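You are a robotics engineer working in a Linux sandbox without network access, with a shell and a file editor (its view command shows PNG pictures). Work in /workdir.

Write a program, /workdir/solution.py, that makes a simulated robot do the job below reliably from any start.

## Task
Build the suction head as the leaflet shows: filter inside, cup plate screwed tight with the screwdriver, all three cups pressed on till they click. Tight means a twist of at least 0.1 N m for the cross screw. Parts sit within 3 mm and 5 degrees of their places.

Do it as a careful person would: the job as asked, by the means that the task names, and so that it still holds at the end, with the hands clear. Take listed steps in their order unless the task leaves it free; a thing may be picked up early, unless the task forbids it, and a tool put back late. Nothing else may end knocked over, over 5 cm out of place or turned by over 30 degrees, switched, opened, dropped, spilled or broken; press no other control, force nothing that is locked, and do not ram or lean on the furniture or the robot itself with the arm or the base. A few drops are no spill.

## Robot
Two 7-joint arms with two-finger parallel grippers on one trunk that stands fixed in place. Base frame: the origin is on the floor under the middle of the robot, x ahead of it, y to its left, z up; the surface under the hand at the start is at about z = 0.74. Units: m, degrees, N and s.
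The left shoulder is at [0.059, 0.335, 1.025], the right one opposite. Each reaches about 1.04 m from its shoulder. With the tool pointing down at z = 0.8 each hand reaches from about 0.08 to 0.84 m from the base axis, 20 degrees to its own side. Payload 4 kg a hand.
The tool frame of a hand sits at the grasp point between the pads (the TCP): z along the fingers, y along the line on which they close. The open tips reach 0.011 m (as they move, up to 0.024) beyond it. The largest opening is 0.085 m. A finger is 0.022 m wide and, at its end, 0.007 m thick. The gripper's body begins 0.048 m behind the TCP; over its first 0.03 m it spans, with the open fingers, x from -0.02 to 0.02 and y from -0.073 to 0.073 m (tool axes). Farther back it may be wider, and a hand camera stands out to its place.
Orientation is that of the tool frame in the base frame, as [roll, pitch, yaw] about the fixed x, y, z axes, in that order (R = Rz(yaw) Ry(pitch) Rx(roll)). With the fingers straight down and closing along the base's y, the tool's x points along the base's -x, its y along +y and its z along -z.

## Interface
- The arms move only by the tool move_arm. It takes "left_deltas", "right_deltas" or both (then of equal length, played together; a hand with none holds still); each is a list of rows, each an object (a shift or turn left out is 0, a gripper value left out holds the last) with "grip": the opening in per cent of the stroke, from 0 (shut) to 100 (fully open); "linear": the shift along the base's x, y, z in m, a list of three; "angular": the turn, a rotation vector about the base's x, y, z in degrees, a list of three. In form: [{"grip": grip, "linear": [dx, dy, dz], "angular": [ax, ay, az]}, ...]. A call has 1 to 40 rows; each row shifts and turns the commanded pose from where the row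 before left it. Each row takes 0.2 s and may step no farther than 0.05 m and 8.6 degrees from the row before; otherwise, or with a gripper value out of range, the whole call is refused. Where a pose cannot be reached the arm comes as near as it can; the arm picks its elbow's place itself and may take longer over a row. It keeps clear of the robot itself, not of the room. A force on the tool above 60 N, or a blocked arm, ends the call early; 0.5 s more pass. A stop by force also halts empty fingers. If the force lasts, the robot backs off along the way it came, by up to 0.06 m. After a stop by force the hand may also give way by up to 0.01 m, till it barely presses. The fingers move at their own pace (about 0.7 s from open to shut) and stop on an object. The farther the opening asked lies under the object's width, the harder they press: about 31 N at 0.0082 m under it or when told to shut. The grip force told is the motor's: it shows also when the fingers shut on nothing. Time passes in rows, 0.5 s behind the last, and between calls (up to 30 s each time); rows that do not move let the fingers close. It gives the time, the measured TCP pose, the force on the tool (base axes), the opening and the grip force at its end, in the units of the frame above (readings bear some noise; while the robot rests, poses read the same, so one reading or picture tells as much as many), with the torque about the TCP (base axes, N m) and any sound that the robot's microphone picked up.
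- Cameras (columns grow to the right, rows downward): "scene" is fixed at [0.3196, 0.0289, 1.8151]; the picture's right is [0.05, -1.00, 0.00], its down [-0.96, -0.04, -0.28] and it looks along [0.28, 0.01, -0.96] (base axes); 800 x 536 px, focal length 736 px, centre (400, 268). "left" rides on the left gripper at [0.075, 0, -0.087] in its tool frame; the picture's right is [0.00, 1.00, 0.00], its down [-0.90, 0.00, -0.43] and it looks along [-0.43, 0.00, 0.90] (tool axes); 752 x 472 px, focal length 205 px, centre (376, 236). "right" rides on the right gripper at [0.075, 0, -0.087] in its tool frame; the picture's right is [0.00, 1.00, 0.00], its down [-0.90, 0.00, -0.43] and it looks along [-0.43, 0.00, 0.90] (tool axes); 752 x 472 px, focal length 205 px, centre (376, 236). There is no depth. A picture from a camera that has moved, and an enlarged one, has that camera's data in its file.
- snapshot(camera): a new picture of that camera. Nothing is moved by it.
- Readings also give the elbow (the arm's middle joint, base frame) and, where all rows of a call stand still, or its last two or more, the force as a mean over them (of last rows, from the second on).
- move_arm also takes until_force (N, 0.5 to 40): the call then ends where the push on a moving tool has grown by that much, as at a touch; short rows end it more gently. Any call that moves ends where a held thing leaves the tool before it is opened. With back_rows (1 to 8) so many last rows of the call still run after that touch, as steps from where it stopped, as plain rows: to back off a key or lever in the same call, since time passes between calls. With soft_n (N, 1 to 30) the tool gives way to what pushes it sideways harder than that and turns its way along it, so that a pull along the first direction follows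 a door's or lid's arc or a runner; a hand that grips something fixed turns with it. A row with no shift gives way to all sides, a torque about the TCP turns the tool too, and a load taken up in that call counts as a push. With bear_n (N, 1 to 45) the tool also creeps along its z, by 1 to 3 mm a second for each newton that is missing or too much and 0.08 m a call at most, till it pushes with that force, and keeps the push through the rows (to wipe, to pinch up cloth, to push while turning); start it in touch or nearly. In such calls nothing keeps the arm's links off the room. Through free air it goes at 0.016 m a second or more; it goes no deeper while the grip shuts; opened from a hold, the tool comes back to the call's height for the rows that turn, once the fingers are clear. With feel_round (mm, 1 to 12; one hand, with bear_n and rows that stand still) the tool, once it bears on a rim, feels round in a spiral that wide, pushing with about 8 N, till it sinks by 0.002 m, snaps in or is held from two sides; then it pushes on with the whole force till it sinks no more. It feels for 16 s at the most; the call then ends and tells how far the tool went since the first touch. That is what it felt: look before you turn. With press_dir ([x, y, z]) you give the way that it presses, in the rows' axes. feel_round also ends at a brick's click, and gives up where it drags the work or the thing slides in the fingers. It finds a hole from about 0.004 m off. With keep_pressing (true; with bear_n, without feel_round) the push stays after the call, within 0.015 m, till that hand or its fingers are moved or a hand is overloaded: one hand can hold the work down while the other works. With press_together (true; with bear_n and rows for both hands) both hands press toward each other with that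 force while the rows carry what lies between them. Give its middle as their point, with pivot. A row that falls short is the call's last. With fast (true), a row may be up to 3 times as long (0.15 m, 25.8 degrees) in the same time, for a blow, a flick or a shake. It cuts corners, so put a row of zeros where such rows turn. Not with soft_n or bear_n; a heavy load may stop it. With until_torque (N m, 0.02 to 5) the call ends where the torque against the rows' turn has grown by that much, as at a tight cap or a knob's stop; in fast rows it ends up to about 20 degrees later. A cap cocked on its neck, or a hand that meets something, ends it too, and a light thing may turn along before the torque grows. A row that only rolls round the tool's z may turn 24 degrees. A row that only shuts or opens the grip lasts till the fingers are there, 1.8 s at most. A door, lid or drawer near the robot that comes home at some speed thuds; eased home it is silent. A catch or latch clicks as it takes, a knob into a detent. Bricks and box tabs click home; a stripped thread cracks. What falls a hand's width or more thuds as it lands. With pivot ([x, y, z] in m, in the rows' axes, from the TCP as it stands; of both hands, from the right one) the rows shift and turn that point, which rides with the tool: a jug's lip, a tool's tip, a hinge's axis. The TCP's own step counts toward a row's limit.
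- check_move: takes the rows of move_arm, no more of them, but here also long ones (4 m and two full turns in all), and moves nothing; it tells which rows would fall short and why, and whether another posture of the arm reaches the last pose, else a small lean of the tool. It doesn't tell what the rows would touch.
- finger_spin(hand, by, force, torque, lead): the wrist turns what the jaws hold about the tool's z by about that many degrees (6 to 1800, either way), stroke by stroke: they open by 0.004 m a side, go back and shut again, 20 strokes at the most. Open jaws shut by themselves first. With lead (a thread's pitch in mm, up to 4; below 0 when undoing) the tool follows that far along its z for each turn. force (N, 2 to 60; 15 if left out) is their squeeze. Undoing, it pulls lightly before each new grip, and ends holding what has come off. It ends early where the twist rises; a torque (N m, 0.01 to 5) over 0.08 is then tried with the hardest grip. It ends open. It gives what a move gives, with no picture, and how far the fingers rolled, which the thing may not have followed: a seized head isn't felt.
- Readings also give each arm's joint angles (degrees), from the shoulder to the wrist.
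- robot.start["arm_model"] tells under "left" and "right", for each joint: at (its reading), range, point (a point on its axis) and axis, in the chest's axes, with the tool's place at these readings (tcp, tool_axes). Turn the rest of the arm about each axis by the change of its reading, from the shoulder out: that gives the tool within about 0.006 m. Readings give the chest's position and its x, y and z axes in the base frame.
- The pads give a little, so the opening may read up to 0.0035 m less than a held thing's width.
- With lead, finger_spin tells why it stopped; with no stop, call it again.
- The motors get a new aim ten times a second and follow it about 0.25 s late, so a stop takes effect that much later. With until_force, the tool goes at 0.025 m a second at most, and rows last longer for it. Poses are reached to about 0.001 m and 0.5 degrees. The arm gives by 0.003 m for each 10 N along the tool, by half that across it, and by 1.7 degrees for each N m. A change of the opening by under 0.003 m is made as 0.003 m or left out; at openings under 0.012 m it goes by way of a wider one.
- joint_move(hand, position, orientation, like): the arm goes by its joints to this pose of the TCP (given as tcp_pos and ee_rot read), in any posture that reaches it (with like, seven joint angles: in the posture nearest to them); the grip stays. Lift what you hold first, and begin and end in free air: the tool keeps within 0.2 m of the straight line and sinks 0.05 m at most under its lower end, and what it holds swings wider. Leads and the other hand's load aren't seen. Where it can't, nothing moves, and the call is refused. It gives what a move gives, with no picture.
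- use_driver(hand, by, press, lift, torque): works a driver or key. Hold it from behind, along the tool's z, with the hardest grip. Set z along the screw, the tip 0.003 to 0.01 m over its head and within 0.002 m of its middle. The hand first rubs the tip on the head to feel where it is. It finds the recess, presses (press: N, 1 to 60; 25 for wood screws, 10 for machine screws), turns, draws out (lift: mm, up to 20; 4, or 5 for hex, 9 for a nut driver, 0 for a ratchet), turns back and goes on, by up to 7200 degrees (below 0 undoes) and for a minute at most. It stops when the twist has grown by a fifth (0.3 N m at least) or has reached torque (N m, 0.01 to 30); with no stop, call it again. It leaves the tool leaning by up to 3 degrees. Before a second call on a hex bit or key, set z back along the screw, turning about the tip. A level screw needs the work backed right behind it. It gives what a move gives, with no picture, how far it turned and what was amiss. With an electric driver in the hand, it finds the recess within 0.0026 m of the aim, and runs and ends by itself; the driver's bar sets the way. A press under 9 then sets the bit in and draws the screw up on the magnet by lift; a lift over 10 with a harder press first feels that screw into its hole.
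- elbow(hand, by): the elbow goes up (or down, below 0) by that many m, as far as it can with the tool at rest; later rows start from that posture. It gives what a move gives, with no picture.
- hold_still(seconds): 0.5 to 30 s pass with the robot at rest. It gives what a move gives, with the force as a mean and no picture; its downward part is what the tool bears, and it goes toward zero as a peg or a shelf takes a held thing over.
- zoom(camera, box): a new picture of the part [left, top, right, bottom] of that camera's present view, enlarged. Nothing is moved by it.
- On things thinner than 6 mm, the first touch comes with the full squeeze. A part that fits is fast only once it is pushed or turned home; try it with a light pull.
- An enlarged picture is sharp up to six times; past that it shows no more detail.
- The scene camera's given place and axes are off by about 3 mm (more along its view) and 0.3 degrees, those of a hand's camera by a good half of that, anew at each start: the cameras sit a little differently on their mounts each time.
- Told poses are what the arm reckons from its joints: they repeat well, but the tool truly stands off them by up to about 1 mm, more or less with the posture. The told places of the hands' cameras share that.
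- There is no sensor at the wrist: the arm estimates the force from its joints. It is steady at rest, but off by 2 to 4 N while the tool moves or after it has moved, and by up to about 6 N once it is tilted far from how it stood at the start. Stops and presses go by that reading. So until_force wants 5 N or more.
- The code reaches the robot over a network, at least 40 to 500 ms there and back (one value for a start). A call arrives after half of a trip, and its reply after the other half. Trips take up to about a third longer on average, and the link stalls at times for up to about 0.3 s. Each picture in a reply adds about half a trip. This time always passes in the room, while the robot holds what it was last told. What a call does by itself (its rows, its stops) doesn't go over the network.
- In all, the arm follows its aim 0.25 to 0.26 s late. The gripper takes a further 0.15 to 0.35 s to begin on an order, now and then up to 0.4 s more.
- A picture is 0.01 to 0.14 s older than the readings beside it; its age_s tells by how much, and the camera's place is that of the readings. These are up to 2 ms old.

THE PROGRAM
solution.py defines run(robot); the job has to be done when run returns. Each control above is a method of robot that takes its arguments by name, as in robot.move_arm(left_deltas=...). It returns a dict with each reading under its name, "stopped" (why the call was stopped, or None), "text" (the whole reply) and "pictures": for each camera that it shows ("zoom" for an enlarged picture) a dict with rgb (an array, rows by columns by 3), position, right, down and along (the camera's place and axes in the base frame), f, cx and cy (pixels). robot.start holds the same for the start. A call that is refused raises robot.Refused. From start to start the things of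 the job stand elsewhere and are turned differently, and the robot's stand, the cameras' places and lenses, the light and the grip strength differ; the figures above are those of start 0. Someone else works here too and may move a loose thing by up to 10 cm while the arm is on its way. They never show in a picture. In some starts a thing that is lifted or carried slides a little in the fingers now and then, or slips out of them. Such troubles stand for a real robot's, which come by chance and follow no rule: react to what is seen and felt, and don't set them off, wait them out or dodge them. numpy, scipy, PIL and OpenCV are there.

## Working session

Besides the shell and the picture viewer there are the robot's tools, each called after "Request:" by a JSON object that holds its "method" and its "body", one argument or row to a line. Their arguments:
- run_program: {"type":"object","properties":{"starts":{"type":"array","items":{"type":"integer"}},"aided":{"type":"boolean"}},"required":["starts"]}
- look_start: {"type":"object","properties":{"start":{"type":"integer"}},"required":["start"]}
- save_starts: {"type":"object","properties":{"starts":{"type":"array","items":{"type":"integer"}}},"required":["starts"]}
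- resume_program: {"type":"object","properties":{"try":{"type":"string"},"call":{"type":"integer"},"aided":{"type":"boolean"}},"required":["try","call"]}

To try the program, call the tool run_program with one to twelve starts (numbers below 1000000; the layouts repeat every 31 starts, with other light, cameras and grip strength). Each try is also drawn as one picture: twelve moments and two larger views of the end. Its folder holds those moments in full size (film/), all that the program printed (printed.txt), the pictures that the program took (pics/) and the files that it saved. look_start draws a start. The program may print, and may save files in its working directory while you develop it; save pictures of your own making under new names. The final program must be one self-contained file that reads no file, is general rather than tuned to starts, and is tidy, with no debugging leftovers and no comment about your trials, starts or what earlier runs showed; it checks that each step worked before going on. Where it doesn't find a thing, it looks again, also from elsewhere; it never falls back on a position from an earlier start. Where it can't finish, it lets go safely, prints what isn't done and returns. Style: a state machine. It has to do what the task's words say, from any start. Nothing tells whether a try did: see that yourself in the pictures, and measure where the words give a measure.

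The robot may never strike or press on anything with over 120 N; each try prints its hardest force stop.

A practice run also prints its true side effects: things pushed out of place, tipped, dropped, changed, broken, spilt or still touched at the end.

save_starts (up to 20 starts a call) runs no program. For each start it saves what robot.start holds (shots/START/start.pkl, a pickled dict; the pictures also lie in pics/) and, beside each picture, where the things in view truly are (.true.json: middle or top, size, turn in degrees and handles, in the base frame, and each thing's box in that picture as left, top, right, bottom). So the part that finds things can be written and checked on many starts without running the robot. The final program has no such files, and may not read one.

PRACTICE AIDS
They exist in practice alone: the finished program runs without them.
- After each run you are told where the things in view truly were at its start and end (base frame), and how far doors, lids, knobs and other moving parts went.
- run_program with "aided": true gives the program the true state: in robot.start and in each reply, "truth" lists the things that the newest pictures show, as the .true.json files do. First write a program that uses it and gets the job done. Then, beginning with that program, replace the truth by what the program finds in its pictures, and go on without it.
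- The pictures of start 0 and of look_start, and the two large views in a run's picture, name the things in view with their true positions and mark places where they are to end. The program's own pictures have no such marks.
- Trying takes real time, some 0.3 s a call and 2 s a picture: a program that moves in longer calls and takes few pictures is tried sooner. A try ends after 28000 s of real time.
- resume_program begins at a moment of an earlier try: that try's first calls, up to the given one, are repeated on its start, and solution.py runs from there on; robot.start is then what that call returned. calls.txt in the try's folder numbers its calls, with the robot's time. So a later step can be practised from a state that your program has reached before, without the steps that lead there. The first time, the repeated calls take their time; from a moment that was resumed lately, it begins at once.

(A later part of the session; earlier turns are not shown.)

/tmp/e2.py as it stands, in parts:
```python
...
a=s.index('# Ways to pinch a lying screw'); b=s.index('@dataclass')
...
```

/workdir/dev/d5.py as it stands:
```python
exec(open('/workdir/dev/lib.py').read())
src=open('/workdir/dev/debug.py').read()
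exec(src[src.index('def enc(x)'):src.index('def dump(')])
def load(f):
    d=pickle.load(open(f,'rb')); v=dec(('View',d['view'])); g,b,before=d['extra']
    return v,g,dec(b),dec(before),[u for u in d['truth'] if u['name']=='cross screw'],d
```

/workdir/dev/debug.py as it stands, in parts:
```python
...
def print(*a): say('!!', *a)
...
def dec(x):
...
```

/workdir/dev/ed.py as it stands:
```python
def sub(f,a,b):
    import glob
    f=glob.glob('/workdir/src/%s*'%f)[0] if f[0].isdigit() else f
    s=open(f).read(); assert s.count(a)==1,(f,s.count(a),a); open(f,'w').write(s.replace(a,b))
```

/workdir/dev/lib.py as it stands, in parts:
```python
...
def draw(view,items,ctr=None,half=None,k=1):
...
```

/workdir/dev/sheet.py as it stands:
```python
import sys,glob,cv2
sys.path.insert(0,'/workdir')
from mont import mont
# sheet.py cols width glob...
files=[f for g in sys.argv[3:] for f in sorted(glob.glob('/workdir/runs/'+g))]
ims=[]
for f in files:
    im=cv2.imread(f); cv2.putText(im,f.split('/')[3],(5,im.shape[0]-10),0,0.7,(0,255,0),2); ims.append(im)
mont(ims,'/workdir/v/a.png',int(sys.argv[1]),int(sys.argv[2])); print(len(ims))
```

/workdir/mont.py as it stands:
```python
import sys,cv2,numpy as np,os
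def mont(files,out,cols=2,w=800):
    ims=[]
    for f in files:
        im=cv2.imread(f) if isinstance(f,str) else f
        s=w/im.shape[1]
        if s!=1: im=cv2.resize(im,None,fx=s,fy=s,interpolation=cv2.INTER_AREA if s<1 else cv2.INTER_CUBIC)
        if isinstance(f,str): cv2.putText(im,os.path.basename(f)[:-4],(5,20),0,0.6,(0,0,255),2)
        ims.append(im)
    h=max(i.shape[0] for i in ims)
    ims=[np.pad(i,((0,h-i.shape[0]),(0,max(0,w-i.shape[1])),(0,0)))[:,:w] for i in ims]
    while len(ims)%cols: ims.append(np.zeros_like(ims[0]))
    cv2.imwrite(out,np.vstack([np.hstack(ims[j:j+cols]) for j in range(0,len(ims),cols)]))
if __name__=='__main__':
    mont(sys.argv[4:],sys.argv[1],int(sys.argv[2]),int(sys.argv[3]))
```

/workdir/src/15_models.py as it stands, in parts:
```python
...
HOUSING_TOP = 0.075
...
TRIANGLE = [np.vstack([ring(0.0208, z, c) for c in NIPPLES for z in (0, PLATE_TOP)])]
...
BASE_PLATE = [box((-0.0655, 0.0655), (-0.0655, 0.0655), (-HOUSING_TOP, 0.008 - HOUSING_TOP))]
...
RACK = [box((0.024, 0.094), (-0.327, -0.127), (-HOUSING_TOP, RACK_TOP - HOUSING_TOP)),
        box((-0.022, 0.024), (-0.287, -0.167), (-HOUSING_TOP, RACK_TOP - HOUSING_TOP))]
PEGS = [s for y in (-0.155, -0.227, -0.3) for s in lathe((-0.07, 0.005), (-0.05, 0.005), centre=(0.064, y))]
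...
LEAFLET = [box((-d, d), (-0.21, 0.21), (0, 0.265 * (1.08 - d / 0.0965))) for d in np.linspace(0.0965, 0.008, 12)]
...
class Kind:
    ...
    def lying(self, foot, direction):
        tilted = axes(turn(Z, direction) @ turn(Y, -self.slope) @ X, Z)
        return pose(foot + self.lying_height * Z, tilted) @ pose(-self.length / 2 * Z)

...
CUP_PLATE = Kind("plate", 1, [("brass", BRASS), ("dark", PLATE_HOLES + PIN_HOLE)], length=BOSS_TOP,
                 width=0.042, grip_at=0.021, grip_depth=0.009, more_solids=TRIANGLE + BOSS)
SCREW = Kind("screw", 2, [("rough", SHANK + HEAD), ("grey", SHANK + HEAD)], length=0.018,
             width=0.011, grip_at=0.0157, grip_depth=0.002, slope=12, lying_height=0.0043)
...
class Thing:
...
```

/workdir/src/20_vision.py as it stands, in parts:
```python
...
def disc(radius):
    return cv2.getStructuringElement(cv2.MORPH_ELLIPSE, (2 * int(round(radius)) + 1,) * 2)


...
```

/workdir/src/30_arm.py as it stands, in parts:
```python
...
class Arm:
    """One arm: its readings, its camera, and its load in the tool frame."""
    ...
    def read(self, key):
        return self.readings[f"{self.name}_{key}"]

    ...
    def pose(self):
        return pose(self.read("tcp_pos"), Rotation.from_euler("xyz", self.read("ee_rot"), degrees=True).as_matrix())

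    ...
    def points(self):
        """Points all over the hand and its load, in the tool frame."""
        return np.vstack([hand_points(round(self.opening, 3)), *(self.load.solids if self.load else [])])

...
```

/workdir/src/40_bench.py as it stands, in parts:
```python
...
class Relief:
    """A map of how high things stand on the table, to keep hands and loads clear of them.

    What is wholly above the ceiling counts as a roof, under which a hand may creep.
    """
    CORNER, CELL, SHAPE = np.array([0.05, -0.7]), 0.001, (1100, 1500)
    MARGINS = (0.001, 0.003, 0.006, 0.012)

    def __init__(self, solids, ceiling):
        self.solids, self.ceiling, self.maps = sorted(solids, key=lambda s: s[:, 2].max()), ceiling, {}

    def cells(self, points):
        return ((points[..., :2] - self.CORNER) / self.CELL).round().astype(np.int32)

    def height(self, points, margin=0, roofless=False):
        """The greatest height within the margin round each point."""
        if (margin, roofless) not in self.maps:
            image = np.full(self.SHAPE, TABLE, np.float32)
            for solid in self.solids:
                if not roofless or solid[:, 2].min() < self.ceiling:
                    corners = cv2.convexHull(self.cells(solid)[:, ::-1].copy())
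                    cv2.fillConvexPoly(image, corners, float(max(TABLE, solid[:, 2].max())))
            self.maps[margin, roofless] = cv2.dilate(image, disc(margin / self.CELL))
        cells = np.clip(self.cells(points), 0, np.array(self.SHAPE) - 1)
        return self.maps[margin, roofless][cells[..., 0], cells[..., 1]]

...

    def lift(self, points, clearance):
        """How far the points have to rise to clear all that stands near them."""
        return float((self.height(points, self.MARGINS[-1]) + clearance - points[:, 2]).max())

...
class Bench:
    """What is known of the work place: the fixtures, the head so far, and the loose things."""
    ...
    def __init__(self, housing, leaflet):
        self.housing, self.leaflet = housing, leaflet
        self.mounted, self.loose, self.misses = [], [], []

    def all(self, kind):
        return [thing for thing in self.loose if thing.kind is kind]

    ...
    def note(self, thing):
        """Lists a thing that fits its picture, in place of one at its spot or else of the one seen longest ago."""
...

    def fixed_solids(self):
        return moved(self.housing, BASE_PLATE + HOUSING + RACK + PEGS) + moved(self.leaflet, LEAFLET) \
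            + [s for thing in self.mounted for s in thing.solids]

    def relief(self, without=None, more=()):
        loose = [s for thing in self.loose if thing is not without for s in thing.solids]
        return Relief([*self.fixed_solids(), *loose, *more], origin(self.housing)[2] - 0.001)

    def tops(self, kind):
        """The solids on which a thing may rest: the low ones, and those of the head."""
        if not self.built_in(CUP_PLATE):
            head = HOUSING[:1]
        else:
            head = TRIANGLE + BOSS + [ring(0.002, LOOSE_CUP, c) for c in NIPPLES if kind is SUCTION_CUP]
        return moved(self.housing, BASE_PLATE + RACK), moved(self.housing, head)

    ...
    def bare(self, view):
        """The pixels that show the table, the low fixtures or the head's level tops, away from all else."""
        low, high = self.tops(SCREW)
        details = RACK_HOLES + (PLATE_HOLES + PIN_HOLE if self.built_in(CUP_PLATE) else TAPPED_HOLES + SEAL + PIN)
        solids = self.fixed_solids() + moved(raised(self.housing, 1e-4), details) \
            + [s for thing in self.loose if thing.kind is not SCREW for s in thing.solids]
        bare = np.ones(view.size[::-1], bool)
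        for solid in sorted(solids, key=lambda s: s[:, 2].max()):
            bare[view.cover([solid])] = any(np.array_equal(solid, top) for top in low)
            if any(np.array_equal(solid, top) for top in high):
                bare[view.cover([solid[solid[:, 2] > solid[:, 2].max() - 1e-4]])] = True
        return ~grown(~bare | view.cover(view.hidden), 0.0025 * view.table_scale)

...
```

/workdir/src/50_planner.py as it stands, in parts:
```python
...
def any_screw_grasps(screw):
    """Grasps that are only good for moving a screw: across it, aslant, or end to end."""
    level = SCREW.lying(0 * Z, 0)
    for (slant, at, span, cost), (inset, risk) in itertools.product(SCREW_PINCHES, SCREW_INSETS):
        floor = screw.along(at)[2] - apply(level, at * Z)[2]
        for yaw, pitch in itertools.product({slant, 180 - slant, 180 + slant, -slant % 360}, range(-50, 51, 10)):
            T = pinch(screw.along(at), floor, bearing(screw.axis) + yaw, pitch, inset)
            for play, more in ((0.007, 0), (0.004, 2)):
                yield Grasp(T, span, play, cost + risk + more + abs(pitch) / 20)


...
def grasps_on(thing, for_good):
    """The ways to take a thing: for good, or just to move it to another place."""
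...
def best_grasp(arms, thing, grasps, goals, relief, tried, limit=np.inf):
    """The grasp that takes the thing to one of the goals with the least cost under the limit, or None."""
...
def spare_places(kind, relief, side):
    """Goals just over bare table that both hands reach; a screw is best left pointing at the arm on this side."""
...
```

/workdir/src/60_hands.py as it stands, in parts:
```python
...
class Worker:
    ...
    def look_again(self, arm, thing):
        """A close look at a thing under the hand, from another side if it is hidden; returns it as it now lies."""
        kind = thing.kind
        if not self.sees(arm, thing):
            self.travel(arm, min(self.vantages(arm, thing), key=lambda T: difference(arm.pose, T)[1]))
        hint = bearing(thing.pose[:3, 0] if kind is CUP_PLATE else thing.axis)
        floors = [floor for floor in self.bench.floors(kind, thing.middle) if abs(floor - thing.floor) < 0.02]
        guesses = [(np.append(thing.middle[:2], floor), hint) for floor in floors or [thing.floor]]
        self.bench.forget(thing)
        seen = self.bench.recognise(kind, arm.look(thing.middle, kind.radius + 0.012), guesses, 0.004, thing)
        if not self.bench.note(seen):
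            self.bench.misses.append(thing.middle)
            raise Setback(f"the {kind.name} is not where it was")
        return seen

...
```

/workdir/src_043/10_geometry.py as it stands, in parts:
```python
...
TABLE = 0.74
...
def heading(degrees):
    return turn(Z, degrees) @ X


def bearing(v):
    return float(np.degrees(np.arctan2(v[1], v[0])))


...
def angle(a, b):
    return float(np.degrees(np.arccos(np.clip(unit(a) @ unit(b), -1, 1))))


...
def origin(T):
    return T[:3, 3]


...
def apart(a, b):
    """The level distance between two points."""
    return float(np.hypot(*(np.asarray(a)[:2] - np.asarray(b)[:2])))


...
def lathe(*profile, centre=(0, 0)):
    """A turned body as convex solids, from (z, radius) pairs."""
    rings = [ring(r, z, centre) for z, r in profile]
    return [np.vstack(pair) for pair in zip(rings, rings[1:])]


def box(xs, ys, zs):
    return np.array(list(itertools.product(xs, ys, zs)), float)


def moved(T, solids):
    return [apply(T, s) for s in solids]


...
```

```bash
cd /workdir; tail -5 runs/045_start0/log.txt | cut -c1-200; python3 dev/sheet.py 3 640 '045_start0/dbg/*side.jpg'
```

```text
[56 57s]   see(scene) screw q0.16 at [ 0.627  -0.0342  0.749 ] tilt 180 | off [-38.  -27.2   5. ] tilt 78 yaw 11.0
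[57 57s]   see(scene) screw q0.27 at [0.544  0.0366 0.757 ] tilt 0 | off [-121.    43.6   13. ] tilt 78 yaw 11.0
[58 57s]   see(scene) screw q0.29 at [0.5443 0.1416 0.757 ] tilt 0 | off [-120.7  148.6   13. ] tilt 78 yaw 11.0
[60 57s]   see(scene) screw q0.62 at [ 0.7219 -0.0493  0.7443] tilt 78 | off [-0.1 -2.3  0.3] tilt 78 yaw -29.0
[93 129s] cpu 9
7
```

View /workdir/v/a.png

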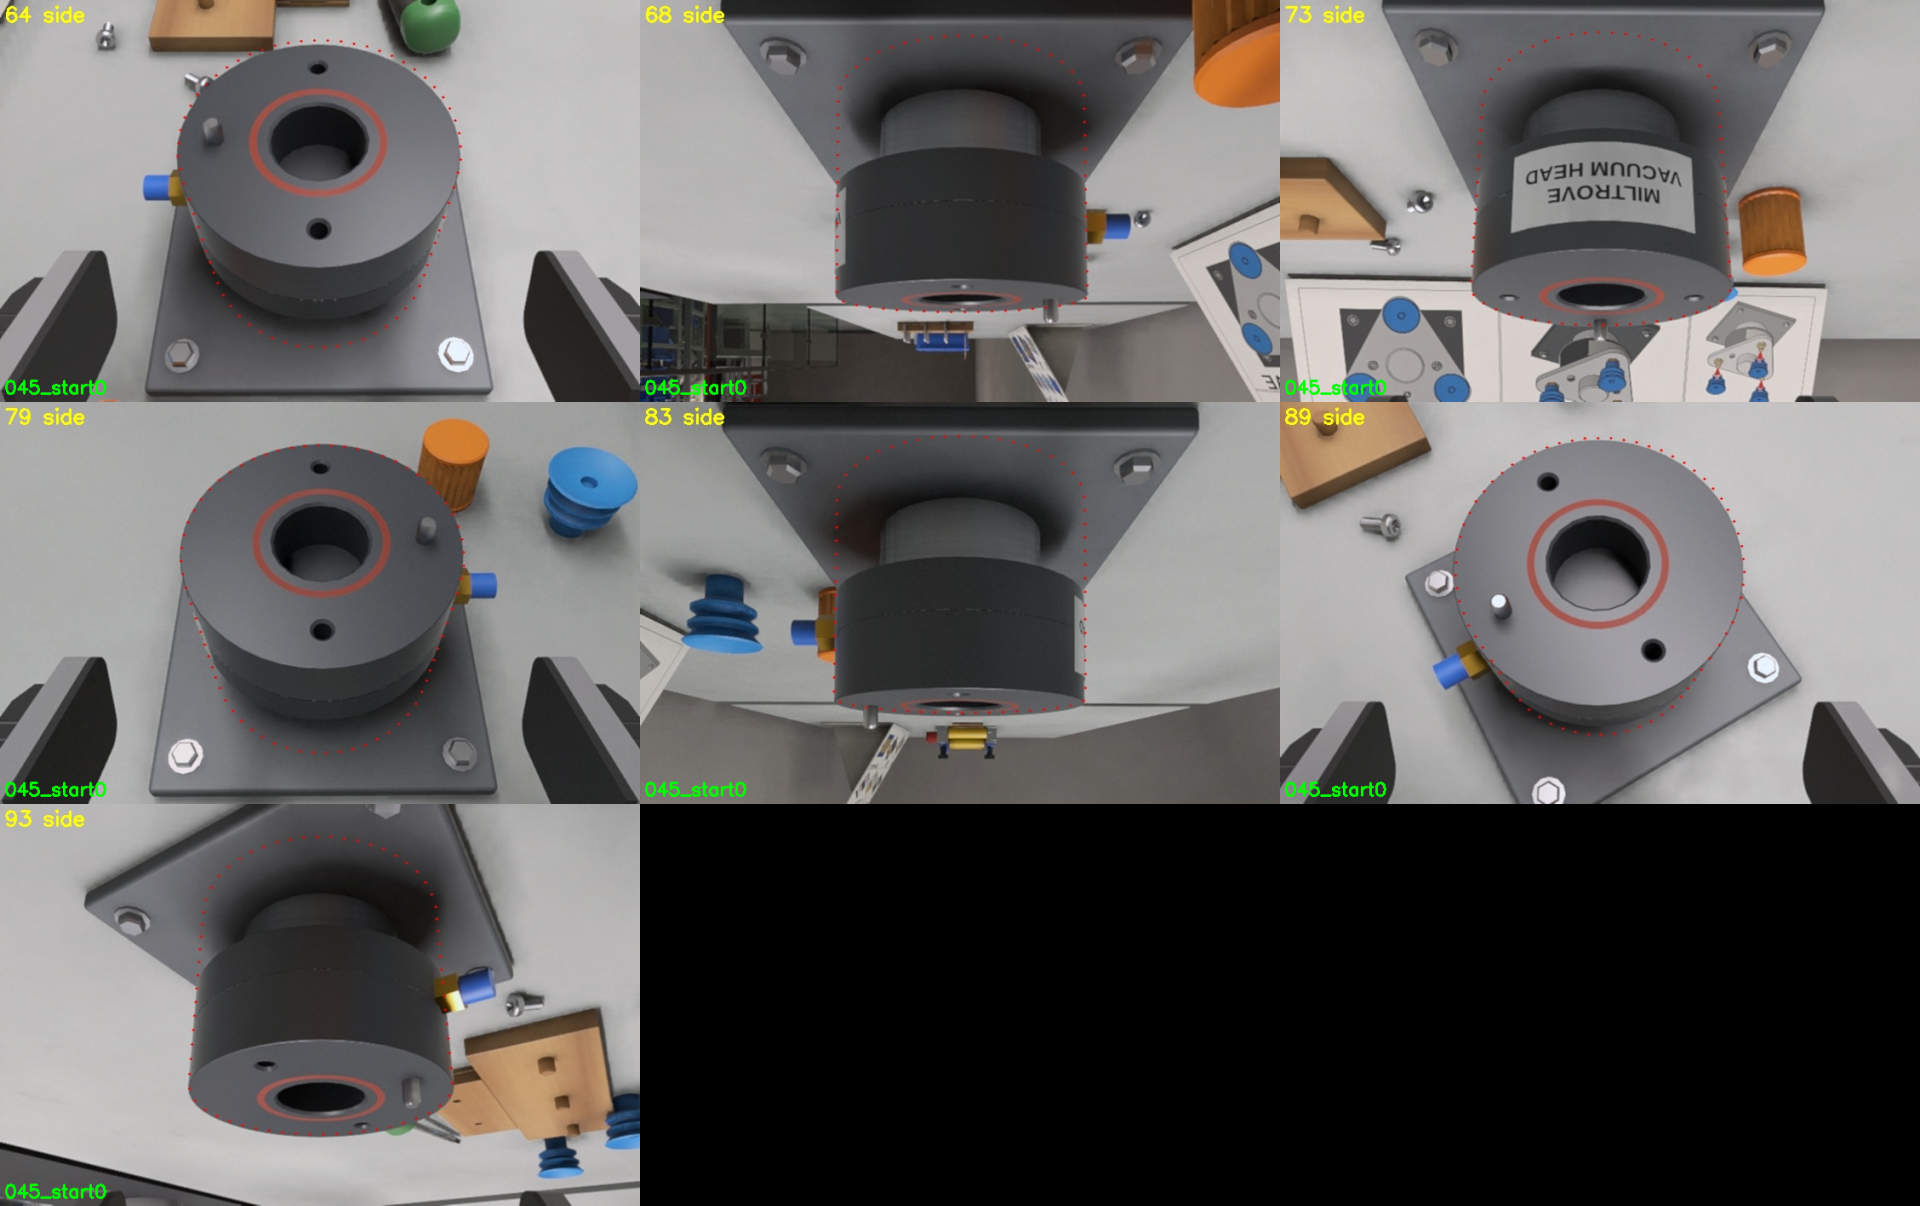

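```bash
cd /workdir; cat > dev/d30.py <<'P'
exec(open('/workdir/dev/d5.py').read())
H=pose([0.6,0.09,0.815])
V=[dec(('View',pickle.load(open(f,'rb'))['view'])) for f in sorted(glob.glob('/workdir/runs/045_start0/dbg/*side.pkl'))]
post=lathe((-0.067,0.031),(-0.042,0.031)); body=lathe((-0.042,0.048),(0,0.048))
inlet=[box((0.048,0.055),(-0.007,0.007),(-0.028,-0.014)), box((0.055,0.066),(-0.005,0.005),(-0.026,-0.016))]
bolts=[s for x, y in itertools.product((-0.053, 0.053), repeat=2) for s in lathe((-0.067, 0.006), (-0.066, 0.006),(-0.066,0.0045),(-0.0625,0.0045), centre=(x, y))]
ims=[draw(v,[moved(H,post+body),moved(H,inlet),moved(H,bolts),moved(H,BASE_PLATE)],k=1.25) for v in (V[1],V[4],V[6],V[2])]
mont(ims,'/workdir/v/a.png',2,940)
P
python3 dev/d30.py
```

```text
(no output)
```

View /workdir/v/a.png

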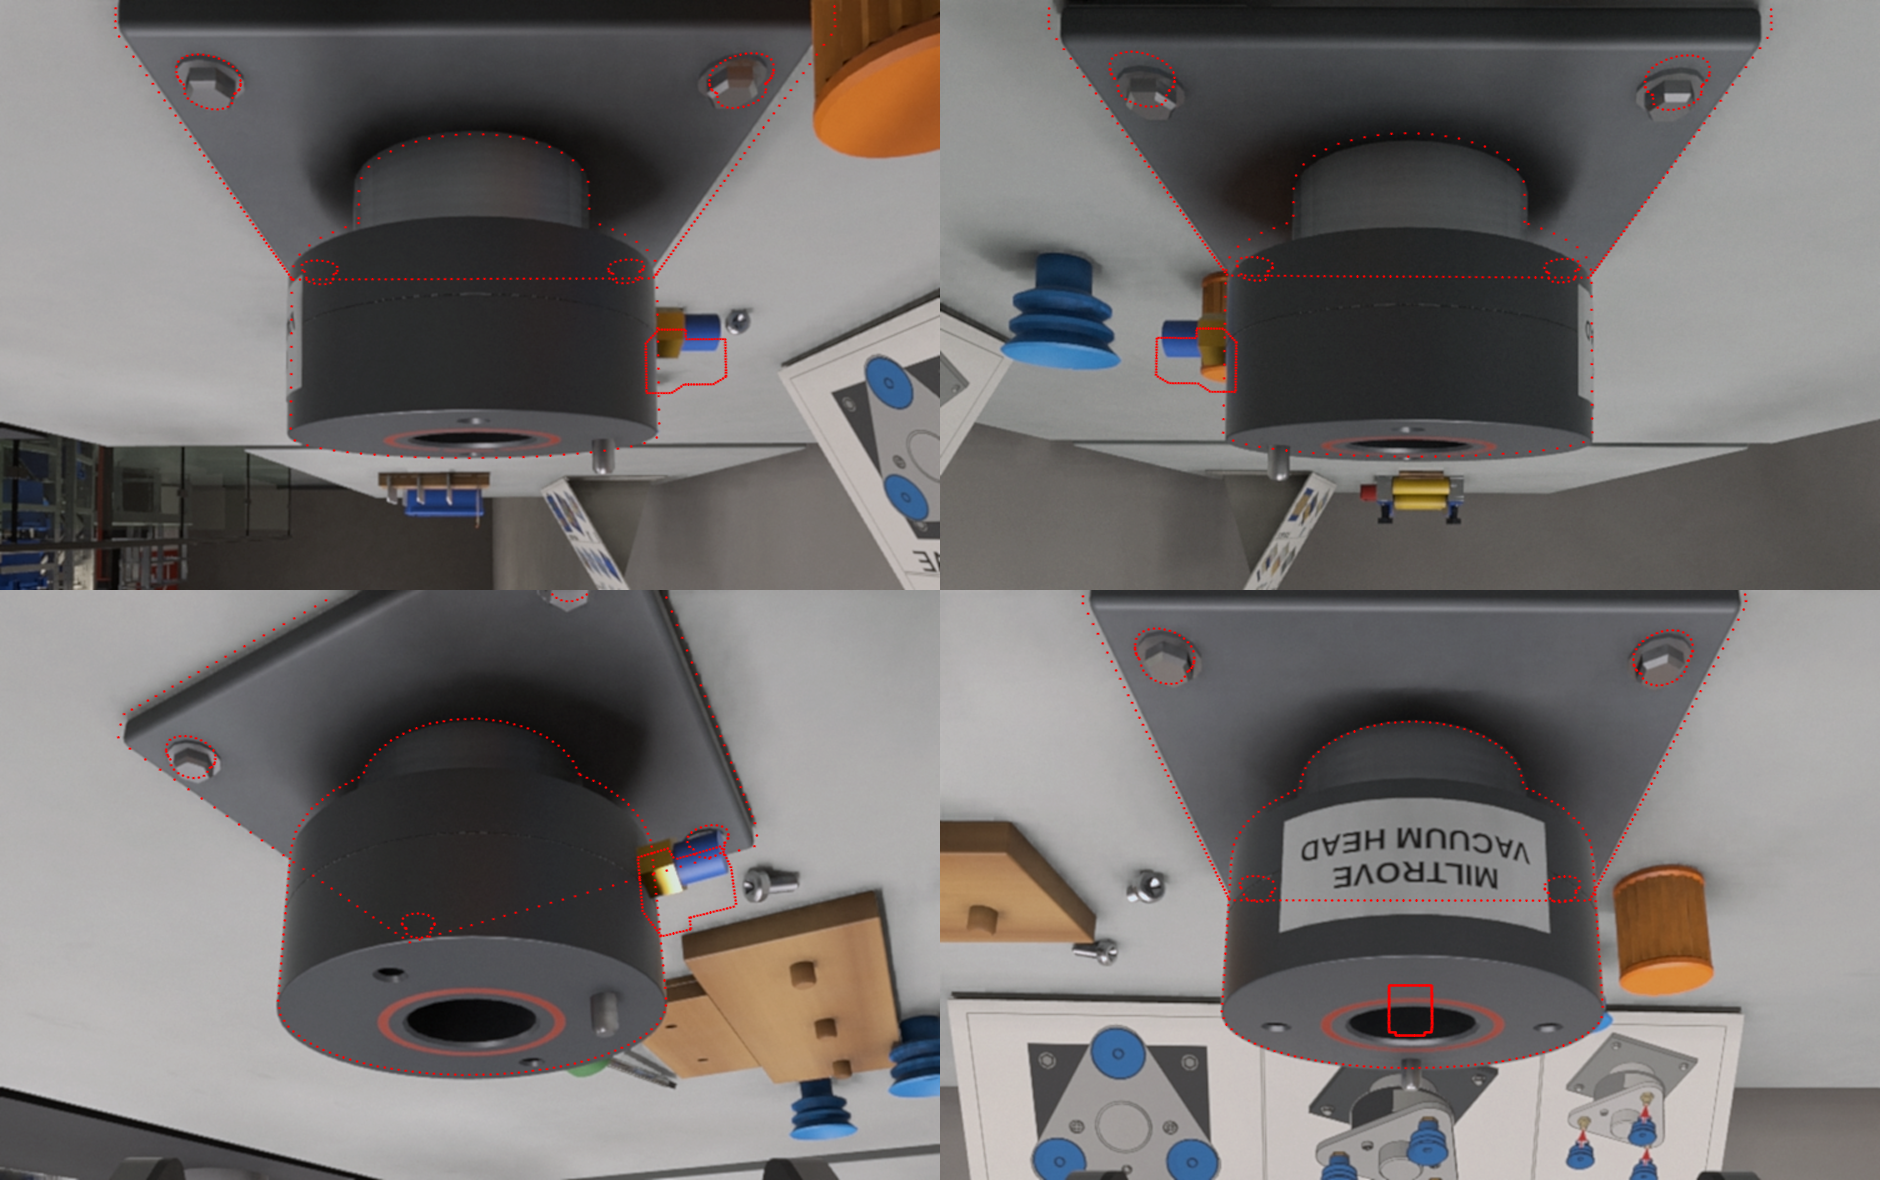

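```bash
cd /workdir; cp -r src src_044; cat > /tmp/e.py <<'P'
exec(open('/workdir/dev/ed.py').read())
sub('15','''HOUSING = lathe((-HOUSING_TOP, 0.048), (0, 0.048)) + [box((0.04, 0.072), (-0.008, 0.008), (-0.05, -0.028))] \\
    + [s for x, y in itertools.product((-0.053, 0.053), repeat=2)
       for s in lathe((-HOUSING_TOP, 0.007), (0.015 - HOUSING_TOP, 0.007), centre=(x, y))]
''','''BOLTS = [s for corner in itertools.product((-0.052, 0.052), repeat=2)
         for s in lathe((-HOUSING_TOP, 0.0062), (0.013 - HOUSING_TOP, 0.0062), centre=corner)]
POST = lathe((-HOUSING_TOP, 0.032), (-0.042, 0.032))
HOUSING = lathe((-0.042, 0.048), (0, 0.048))
INLET = [box((0.04, 0.067), (-0.008, 0.008), (-0.036, -0.02))]
''')
sub('40','''    """A map of how high things stand on the table, to keep hands and loads clear of them.

    What is wholly above the ceiling counts as a roof, under which a hand may creep.
    """''','''    """Maps of what stands on the table, and of the roofs under which a hand may creep."""''')
sub('40','''    def __init__(self, solids, ceiling):
        self.solids, self.ceiling, self.maps = sorted(solids, key=lambda s: s[:, 2].max()), ceiling, {}
''','''    def __init__(self, standing, roofs):
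        ground = [(solid, solid[:, 2].max() - TABLE) for solid in standing]
        self.layers = {"ground": ground, "top": ground + [(solid, solid[:, 2].max() - TABLE) for solid in roofs],
                       "roof": [(solid, self.SKY - solid[:, 2].min()) for solid in roofs]}
        self.maps = {}
''')
sub('40','''    MARGINS = (0.001, 0.003, 0.006, 0.012)
''','''    MARGINS, SKY = (0.001, 0.003, 0.006, 0.012), 2.0
''')
s=open('/workdir/src/40_bench.py').read()
a=s.index('    def height(self, points, margin=0'); b=s.index('    def lift(self, points, clearance)')
s=s[:a]+'''    def most(self, layer, points, margin):
        """The greatest value of a layer within the margin round each point."""
        if (layer, margin) not in self.maps:
            image = np.zeros(self.SHAPE, np.float32)
            for solid, value in sorted(self.layers[layer], key=lambda entry: entry[1]):
                cv2.fillConvexPoly(image, cv2.convexHull(self.cells(solid)[:, ::-1].copy()), float(max(0, value)))
            self.maps[layer, margin] = cv2.dilate(image, disc(margin / self.CELL))
        cells = np.clip(self.cells(points), 0, np.array(self.SHAPE) - 1)
        return self.maps[layer, margin][cells[..., 0], cells[..., 1]]

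    def height(self, points, margin):
        return TABLE + self.most("top", points, margin)

    def free(self, points, margin, creeping):
        """Which of the points keep this margin from all that stands on the table."""
        z = points[..., 2] + 1e-4
        free = z >= self.height(points, margin)
        if creeping:
            free |= (z >= TABLE + self.most("ground", points, margin)) & (z < self.SKY - self.most("roof", points, margin) - margin)
        return free

    def roofed(self, points, margin):
        """Those of the points that lie lower than the housing's top and within the margin of a roof."""
        low = points[points[:, 2] < TABLE + HOUSING_TOP - margin]
        return low[self.most("roof", low, margin) > 0]

'''+s[b:]
open('/workdir/src/40_bench.py','w').write(s)
sub('40','''    def fixed_solids(self):
        return moved(self.housing, BASE_PLATE + HOUSING + RACK + PEGS) + moved(self.leaflet, LEAFLET) \\
            + [s for thing in self.mounted for s in thing.solids]

    def relief(self, without=None, more=()):
        loose = [s for thing in self.loose if thing is not without for s in thing.solids]
        return Relief([*self.fixed_solids(), *loose, *more], origin(self.housing)[2] - 0.001)
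''','''    def fixtures(self):
        return moved(self.housing, BASE_PLATE + BOLTS + POST + RACK + PEGS) + moved(self.leaflet, LEAFLET)

    def head(self):
        return moved(self.housing, HOUSING + INLET) + [s for thing in self.mounted for s in thing.solids]

    def relief(self, without=None, more_roofs=()):
        loose = [s for thing in self.loose if thing is not without for s in thing.solids]
        return Relief(self.fixtures() + loose, [*self.head(), *more_roofs])
''')
sub('40','head = HOUSING[:1]','head = HOUSING')
sub('40','solids = self.fixed_solids() + moved(','solids = self.fixtures() + self.head() + moved(')
P
python3 /tmp/e.py; grep -n "fixed_solids\|\.height(\|ceiling\|more" src/*.py | cut -c1-170; grep -l "Arm.__new__" dev/*.py
```

```text
src/15_models.py:66:    more_solids: list = field(default_factory=list)
src/15_models.py:70:        return list({id(s): s for _, solids in self.looks for s in solids}.values()) + self.more_solids
src/15_models.py:94:                 width=0.042, grip_at=0.021, grip_depth=0.009, more_solids=TRIANGLE + BOSS)
src/15_models.py:100:              width=0.006, grip_at=0.085, grip_depth=0.007, slope=3.3, lying_height=0.0148, more_solids=BLADE)
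src/40_bench.py:34:        free = z >= self.height(points, margin)
src/40_bench.py:46:        return float((self.height(points, self.MARGINS[-1]) + clearance - points[:, 2]).max())
src/40_bench.py:179:    def relief(self, without=None, more_roofs=()):
src/40_bench.py:181:        return Relief(self.fixtures() + loose, [*self.head(), *more_roofs])
src/50_planner.py:69:def plain_grasps(thing, at, span, more_cost=0.0):
src/50_planner.py:82:            yield Grasp(T, span, play, more_cost + cost + abs(pitch) / (6 if steep else 25))
src/50_planner.py:114:            for play, more in ((0.007, 0), (0.004, 2)):
src/50_planner.py:115:                yield Grasp(T, span, play, cost + risk + more + abs(pitch) / 20)
src/50_planner.py:194:    free = [p for p in grid if relief.height(p + around, 0.012).max() < TABLE + 0.001]
src/60_hands.py:174:    def plan(self, thing, goals, arms, for_good=True, limit=np.inf, more=()):
src/60_hands.py:176:        return best_grasp(arms, thing, grasps_on(thing, for_good), goals, self.bench.relief(thing, more), self.tried, limit)
src/60_hands.py:296:                if not offset.any() or relief.height(line + offset, 0.012).max() < TABLE + 0.001]
src/70_job.py:83:                now, later = (self.plan(thing, places, self.arms, False, more=more) for more in ((), head))
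dev/d6.py
```

```bash
cd /workdir; cat dev/d6.py; cat > dev/d31.py <<'P'
"""feasibility of taking a screw near the housing"""
exec(open('/workdir/dev/lib.py').read())
cv2.setNumThreads(1)
def fake(name):
    a=Arm.__new__(Arm); a.name=name; a.side=1 if name=='left' else -1; a.shoulder=np.array([0.059,0.335*a.side,1.025]); a.load=None
    a.readings={name+'_tcp_pos':[0.28,0.55*a.side,0.95],name+'_ee_rot':[180,0,180+90*a.side],name+'_opening':0.085}
    return a
arms=[fake('left'),fake('right')]
HS=[(.6,.09),(.65,.14),(.6,.04),(.65,.09),(.6,.19),(.6,.14),(.6,-.01),(.65,.04)]
def case(i):
    rnd=np.random.default_rng(i); h=np.array([*HS[i%8],0.815]); b=Bench(pose(h),pose([h[0]+0.27,h[1],TABLE]))
    b.mounted=[Thing(CUP_PLATE,b.housing)]
    g=Relief(b.fixtures(),[])
    while True:
        p=rnd.uniform(-0.085,0.085,2); on=np.abs(p).max()<0.06
        if np.hypot(*p)<0.045: continue
        s=Thing(SCREW,SCREW.lying(np.array([*(h[:2]+p),TABLE+0.008*on]),rnd.uniform(0,360)))
        if g.free(np.vstack(s.solids)+0.0005*Z,0.0004,False).all(): return b,s,p,on
def one(i):
    b,s,p,on=case(i); b.loose=[s]; t0=time.process_time()
    g=best_grasp(arms,s,grasps_on(s,False),spare_places(SCREW,b.relief(),1),b.relief(s),[])
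    return i,p,on,g and (g.cost,g.arm.name,angle(g.pose[:3,2],-Z),g.span,g.creeps),time.process_time()-t0,bearing(s.axis)
if __name__=='__main__':
    from multiprocessing import Pool
    with Pool(2) as pl: R=pl.map(one,range(int(sys.argv[1])),2)
    for on in (True,False):
        A=[r for r in R if r[2]==on]; print('on plate' if on else 'beside',len(A),'feasible',sum(bool(r[3]) for r in A),'cost<25',sum(bool(r[3]) and r[3][0]<25 for r in A),'cpu',np.mean([r[4] for r in A]).round(1))
    im=np.full((900,900,3),255,np.uint8); px=lambda p:(np.array(p)[...,:2]*[5000,-5000]+450).astype(np.int32)
    for so in BASE_PLATE+BOLTS+POST+HOUSING+INLET+TRIANGLE: cv2.polylines(im,[cv2.convexHull(px(so))],True,(150,150,150),1)
    for i,p,on,g,t,a in R:
        c=(0,0,255) if not g else (0,160,0) if g[0]<20 else (0,160,255)
        cv2.line(im,px(p-0.005*heading(a)[:2]).tolist(),px(p+0.005*heading(a)[:2]).tolist(),c,2); cv2.circle(im,px(p+0.005*heading(a)[:2]).tolist(),5,c,-1)
    cv2.imwrite('/workdir/v/a.png',im)
P
export OMP_NUM_THREADS=1 OPENBLAS_NUM_THREADS=1; time python3 dev/d31.py 120
```

```text
exec(open('/workdir/dev/d5.py').read())
def mkarm(name,T=None,opening=0.085):
    a=Arm.__new__(Arm); a.name=name; a.side=1 if name=='left' else -1; a.shoulder=np.array([0.059,0.335*a.side,1.025]); a.load=None
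    a.retreat=[pose([x, y * a.side, 0.95], tool_axes(yaw * a.side)) for x, y, yaw in RETREAT]; a.parking=0
    put(a,a.retreat[0] if T is None else T,opening); return a
def put(a,T,opening): a.readings={a.name+'_tcp_pos':origin(T),a.name+'_ee_rot':Rotation.from_matrix(T[:3,:3]).as_euler('xyz',degrees=True),a.name+'_opening':opening}
def state(run,i=-1,name='*'):
    f=sorted(glob.glob('/workdir/runs/%s/states/*_%s.pkl'%(run,name)),key=lambda f:int(f.split('/')[-1].split('_')[0]))[i]
    return dec(pickle.load(open(f,'rb'))['job'])['bench']
on plate 54 feasible 33 cost<25 25 cpu 3.9
beside 66 feasible 61 cost<25 61 cpu 3.5
real	3m44.807s
user	7m17.951s
sys	0m2.626s
```

View /workdir/v/a.png

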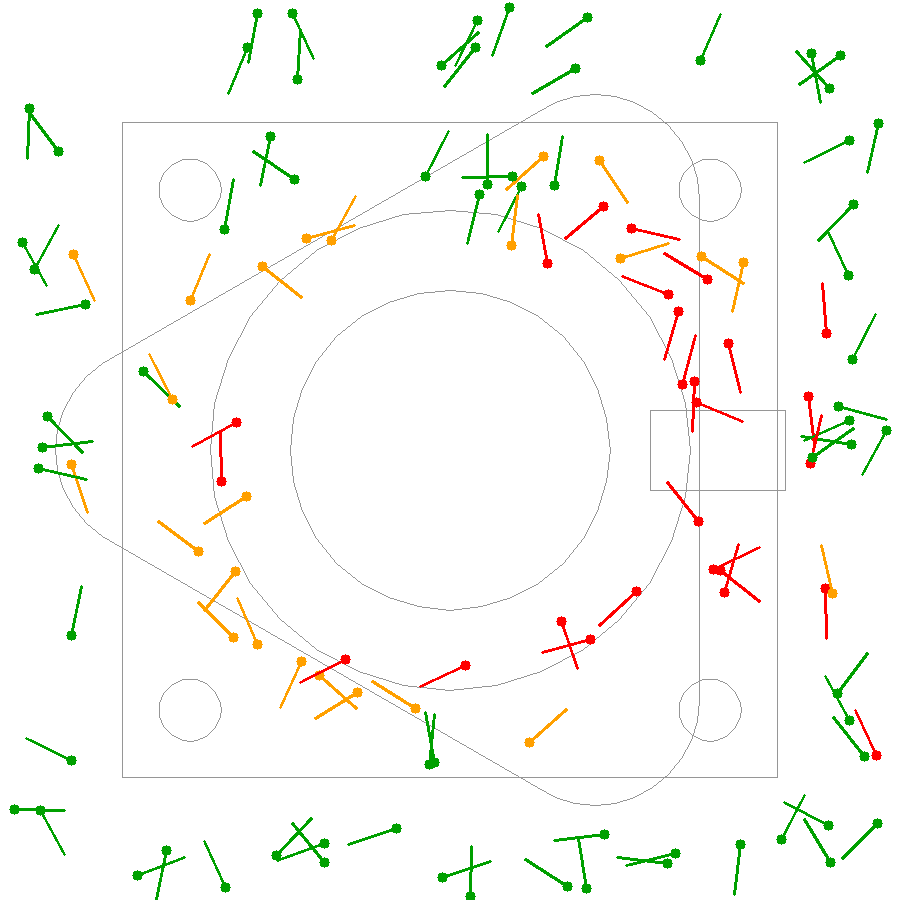

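```bash
cd /workdir; cat > /tmp/e.py <<'P'
exec(open('/workdir/dev/ed.py').read())
sub('50','-slant % 360}, range(-50, 51, 10)):','-slant % 360}, range(-70, 71, 10)):')
sub('60','''        if not self.bench.note(seen):
            self.bench.misses.append(thing.middle)
''','''        if apart(seen.middle, thing.middle) < 0.005 and angle(seen.axis, thing.axis) < 25:
            seen.quality = max(seen.quality, (2 * seen.quality + thing.quality) / 3)
        if not self.bench.note(seen):
            self.bench.misses.append(thing.middle)
''')
P
grep -c "range(-70" src/50_planner.py; grep -q "range(-70" src/50_planner.py || python3 /tmp/e.py
export OMP_NUM_THREADS=1 OPENBLAS_NUM_THREADS=1; time python3 dev/d31.py 120
```

```text
0
on plate 54 feasible 33 cost<25 25 cpu 4.8
beside 66 feasible 61 cost<25 61 cpu 4.2
real	4m34.698s
user	8m55.776s
sys	0m3.376s
```

View /workdir/v/a.png

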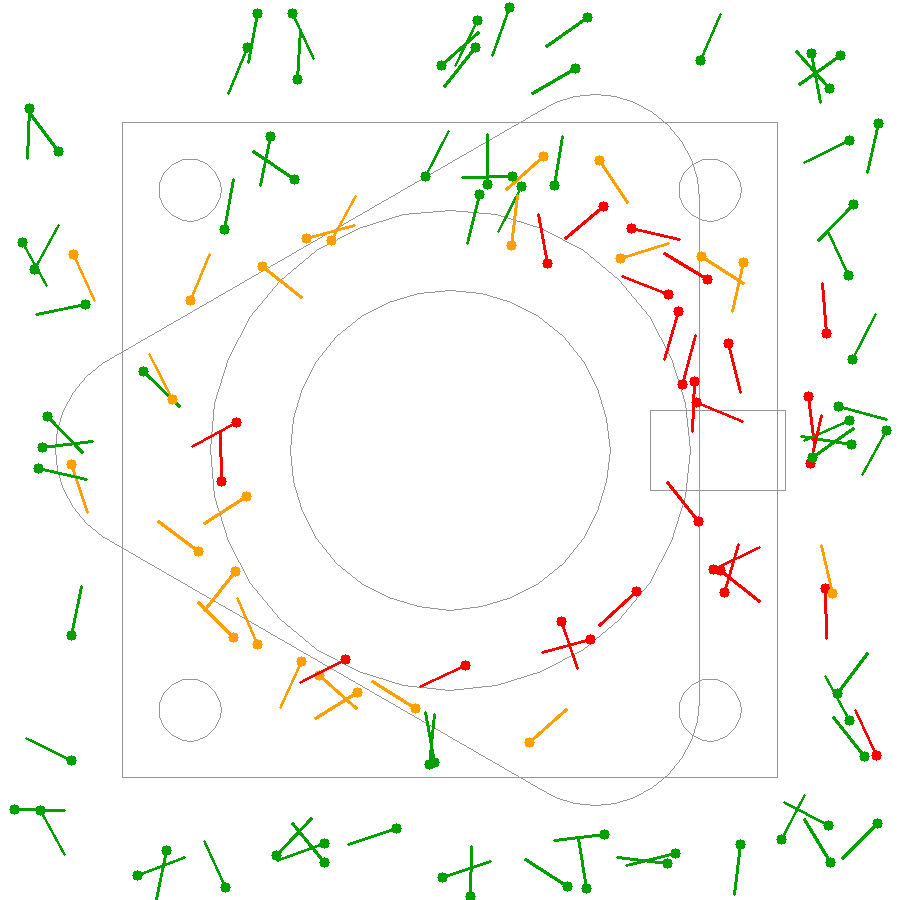

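```bash
cd /workdir; sed -i 's/-slant % 360}, range(-70, 71, 10)):/-slant % 360}, range(-50, 51, 10)):/' src/50_planner.py; python3 dev/d15.py '044*'; for x in "40 400 435" "44 110 135" "44 400 432" "167 520 550" "168 395 430" "168 680 708"; do set -- $x; echo "== $1"; grep -v check_move runs/044_start$1/log.txt | awk -F'[][ ]' -v a=$2 -v b=$3 '$2>=a && $2<=b' | grep -v "q0\.[012]" | cut -c1-170 | tail -5; done
```

```text
044_167 356 OK   [  54. -109.    4.] t78/78 sl -142 ln  0 al 12 ac 1 op 0.018 -> ('0.0109', '43.8', '1.7')
044_167 384 OK   [  29. -375.    4.] t78/78 sl -141 ln 10 al 9 ac 1 op 0.018 -> ('0.0106', '43.8', '1.4')
044_167 532 FAIL [-68.  40.   9.] t115/118 sl -27 ln 20 al -11 ac -1 op 0.020 -> ('0.0', '35.9', '2.8')
044_167 589 OK   [-70.  58.   4.] t78/78 sl  12 ln 20 al 57 ac 90 op 0.020 -> ('0.0112', '43.8', '1.3')
044_167 627 OK   [-171.  -11.    4.] t78/78 sl -142 ln 10 al 12 ac 1 op 0.018 -> ('0.0106', '43.8', '1.1')
044_167 675 OK   [-70.  58.   4.] t78/78 sl 128 ln 20 al -5 ac 1 op 0.026 -> ('0.004', '40.0', '5.5')
044_167 710 OK   [-169.   -8.    4.] t78/78 sl 142 ln  0 al 11 ac 1 op 0.018 -> ('0.0106', '43.8', '2.0')
044_168 145 OK   [ -23. -125.    4.] t78/78 sl -142 ln 10 al 7 ac 0 op 0.018 -> ('0.0104', '29.4', '1.2')
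044_168 234 OK   [ 92. -89.   4.] t78/78 sl -167 ln 10 al -13 ac 3 op 0.020 -> ('0.0112', '30.8', '0.6')
044_168 414 FAIL [-45. -48.  12.] t78/78 sl -140 ln 40 al 7 ac 1 op 0.027 -> ('0.0', '22.7', '-0.9')
044_168 532 FAIL [-17. -60.  12.] t78/78 sl -116 ln 20 al -2 ac -1 op 0.026 -> ('0.0', '22.9', '4.2')
044_168 688 FAIL [-21. -55.  12.] t78/78 sl  71 ln 20 al 3 ac 1 op 0.026 -> ('0.0', '20.2', '2.6')
044_38 122 OK   [ 118. -271.    4.] t78/78 sl  37 ln 20 al -9 ac -0 op 0.015 -> ('0.0097', '23.7', '1.0')
044_38 158 OK   [ 118. -271.    4.] t78/78 sl -62 ln 20 al 80 ac -84 op 0.018 -> ('0.0108', '24.1', '0.4')
044_38 278 OK   [-12.  72.   4.] t78/78 sl  68 ln 20 al 5 ac 1 op 0.026 -> ('0.0044', '20.9', '1.6')
044_38 522 OK   [-12.  72.   4.] t78/78 sl  24 ln 10 al -137 ac -24 op 0.018 -> ('0.0103', '23.6', '0.4')
044_38 865 OK   [161. -12.   4.] t78/78 sl  29 ln 20 al -9 ac 2 op 0.020 -> ('0.0092', '23.7', '4.8')
044_38 1127 OK   [163. -14.   4.] t78/78 sl  58 ln 20 al -4 ac 1 op 0.025 -> ('0.0039', '20.4', '2.3')
044_38 1344 OK   [-214.   16.    4.] t78/78 sl  38 ln  0 al 13 ac -0 op 0.018 -> ('0.0103', '23.8', '-0.4')
044_40 415 FAIL [-68.  22.   9.] t115/116 sl -140 ln 20 al -10 ac -1 op 0.018 -> ('0.0', '35.7', '0.9')
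044_41 117 OK   [ 121. -207.    4.] t78/78 sl  38 ln 30 al 1 ac -1 op 0.018 -> ('0.0104', '39.5', '-2.6')
044_41 560 OK   [   4. -125.    4.] t78/78 sl  41 ln  0 al -9 ac 0 op 0.023 -> ('0.0108', '40.1', '0.1')
044_41 595 OK   [   4. -125.    4.] t78/78 sl  17 ln  0 al -210 ac 171 op 0.018 -> ('0.0108', '39.6', '0.9')
044_43 240 OK   [  54. -109.    4.] t78/78 sl  40 ln  0 al -14 ac 0 op 0.018 -> ('0.0107', '30.4', '0.4')
044_43 271 OK   [  29. -375.    4.] t78/78 sl -142 ln 20 al 9 ac -3 op 0.018 -> ('0.01', '30.7', '0.3')
044_43 878 OK   [ 71. -59.   4.] t78/78 sl -117 ln  0 al 9 ac -0 op 0.026 -> ('0.0185', '31.0', '2.1')
044_43 920 OK   [-257. -255.    4.] t78/78 sl 168 ln  0 al 14 ac 0 op 0.018 -> ('0.0107', '30.3', '-0.1')
044_44 119 FAIL [ 93. -88.   4.] t78/78 sl  12 ln 20 al 8 ac -2 op 0.020 -> ('0.0', '26.8', '-1.1')
044_44 159 OK   [ -22. -125.    4.] t78/78 sl  37 ln 10 al -5 ac 1 op 0.018 -> ('0.0107', '33.3', '-0.7')
044_44 189 OK   [106. -80.   4.] t78/78 sl -78 ln 10 al 8 ac 0 op 0.026 -> ('0.0044', '30.0', '3.2')
044_44 422 FAIL [10. 69.  9.] t115/114 sl -12 ln 50 al -7 ac 1 op 0.019 -> ('0.0', '25.4', '0.9')
044_44 536 OK   [16. 67.  9.] t115/121 sl -41 ln 20 al -7 ac -4 op 0.023 -> ('0.0107', '33.5', '-0.2')
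044_47 219 OK   [-169.   30.    4.] t78/78 sl -39 ln 20 al 5 ac -0 op 0.018 -> ('0.0104', '32.2', '0.1')
044_47 259 OK   [ 114. -363.    4.] t78/78 sl 141 ln 10 al -10 ac 0 op 0.018 -> ('0.0104', '32.0', '-0.5')
044_47 537 OK   [-17.  59.  12.] t78/78 sl 149 ln 10 al -13 ac 3 op 0.020 -> ('0.0112', '32.0', '0.9')
044_47 577 OK   [-17.  59.  12.] t78/78 sl -149 ln  0 al -141 ac -106 op 0.018 -> ('0.0104', '31.6', '1.0')
== 40
[413 765s]   see(hand) screw q0.49 at [0.5291 0.0615 0.7484] tilt 115 | off [-1.9 -0.5 -0.6] tilt 116 yaw -134.0
[415 775s]  grasp screw right [0.513  0.0626 0.7658] yaw 176 lean 20@176 open 0.018 cost 9.1
[431 806s]    stop: stopped in row 1 (right hand): the held thing left the tool; the commanded pose is now the measured one
[432 807s]   closed 0.018 off [-0.   0.1  4.3] q [62.3, 51.1, 22.8, 89.6, -3.4, 29.1, -50.2]
[432 807s] !! stand_screw: the fingers did not close on the screw
== 44
[119 186s]   see(hand) screw q0.50 at [0.7424 0.0517 0.7443] tilt 78 | off [ 0.4 -0.3  0.3] tilt 78 yaw -111.0
[119 186s]  grasp screw right [0.7265 0.0561 0.7659] yaw -9 lean 20@171 open 0.020 cost 11.8
[132 209s]    stop: stopped in row 1 (right hand): the held thing left the tool; the commanded pose is now the measured one
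[133 211s]   closed 0.0199 off [0.1 0.1 1.3] q [28.9, 72.7, -24.6, 38.6, 43.1, 61.4, 118.6]
[133 211s] !! clear_round_housing: the fingers did not close on the screw
== 44
[416 692s]   !! lean screw q0.64 at [0.6901 0.0884 0.7523] tilt 78 | off [-0.9  0.4  0.3] tilt 78 yaw 149.0 cpu 5
[422 714s]   see(hand) screw q0.52 at [0.659  0.2109 0.7484] tilt 115 | off [-0.   1.9 -0.6] tilt 114 yaw 32.0
[422 714s]  grasp screw left [0.6511 0.2325 0.7648] yaw 110 lean 50@110 open 0.019 cost 22.4
[430 732s]   closed 0.0189 off [0.1 0.3 0.3] q [-48.5, 103.4, -95.3, 87.8, 73.8, 53.5, 40.8]
[430 732s] !! stand_screw: the fingers did not close on the screw
== 167
[532 990s]   see(hand) screw q0.57 at [0.5293 0.1311 0.7484] tilt 115 | off [-2.7  1.1 -0.6] tilt 118 yaw 115.0
[532 990s]  grasp screw right [0.5134 0.1299 0.7658] yaw 178 lean 20@178 open 0.020 cost 10.1
[547 1022s]    stop: stopped in row 1 (right hand): the held thing left the tool; the commanded pose is now the measured one
[548 1023s]   closed 0.0201 off [-0.9  1.6  4.3] q [62.9, 55.2, 18.5, 77.7, 2.2, 36.4, -56.8]
[548 1023s] !! stand_screw: the fingers did not close on the screw
== 168
[409 692s]   see(hand) screw q0.47 at [0.6046 0.0907 0.7523] tilt 78 | off [-0.4 -1.3  0.3] tilt 78 yaw 81.0
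[414 711s]  grasp screw left [0.5868 0.0802 0.7742] yaw 31 lean 40@-149 open 0.027 cost 14.3
[427 736s]    stop: stopped in row 1 (left hand): the held thing left the tool; the commanded pose is now the measured one
[428 737s]   closed 0.0269 off [ 0.5  0.8 -0.3] q [27.6, 56.9, -27.5, 94.7, 83.4, 60.4, 43.4]
[428 737s] !! stand_screw: the fingers did not close on the screw
== 168
[683 1158s]   !! lean screw q0.66 at [0.6295 0.086  0.7523] tilt 78 | off [0.5 1.  0.3] tilt 78 yaw -86.0 cpu 5
[688 1180s]   see(hand) screw q0.46 at [0.6299 0.0867 0.7523] tilt 78 | off [0.9 1.7 0.3] tilt 78 yaw -86.0
[688 1180s]  grasp screw left [0.627  0.0742 0.7739] yaw 75 lean 20@-105 open 0.026 cost 27.9
[706 1216s]   closed 0.0259 off [-0.4 -0.  -0. ] q [23.3, 65.3, -26.2, 56.4, 44.0, 75.0, 51.0]
[706 1216s] !! stand_screw: the fingers did not close on the screw
```

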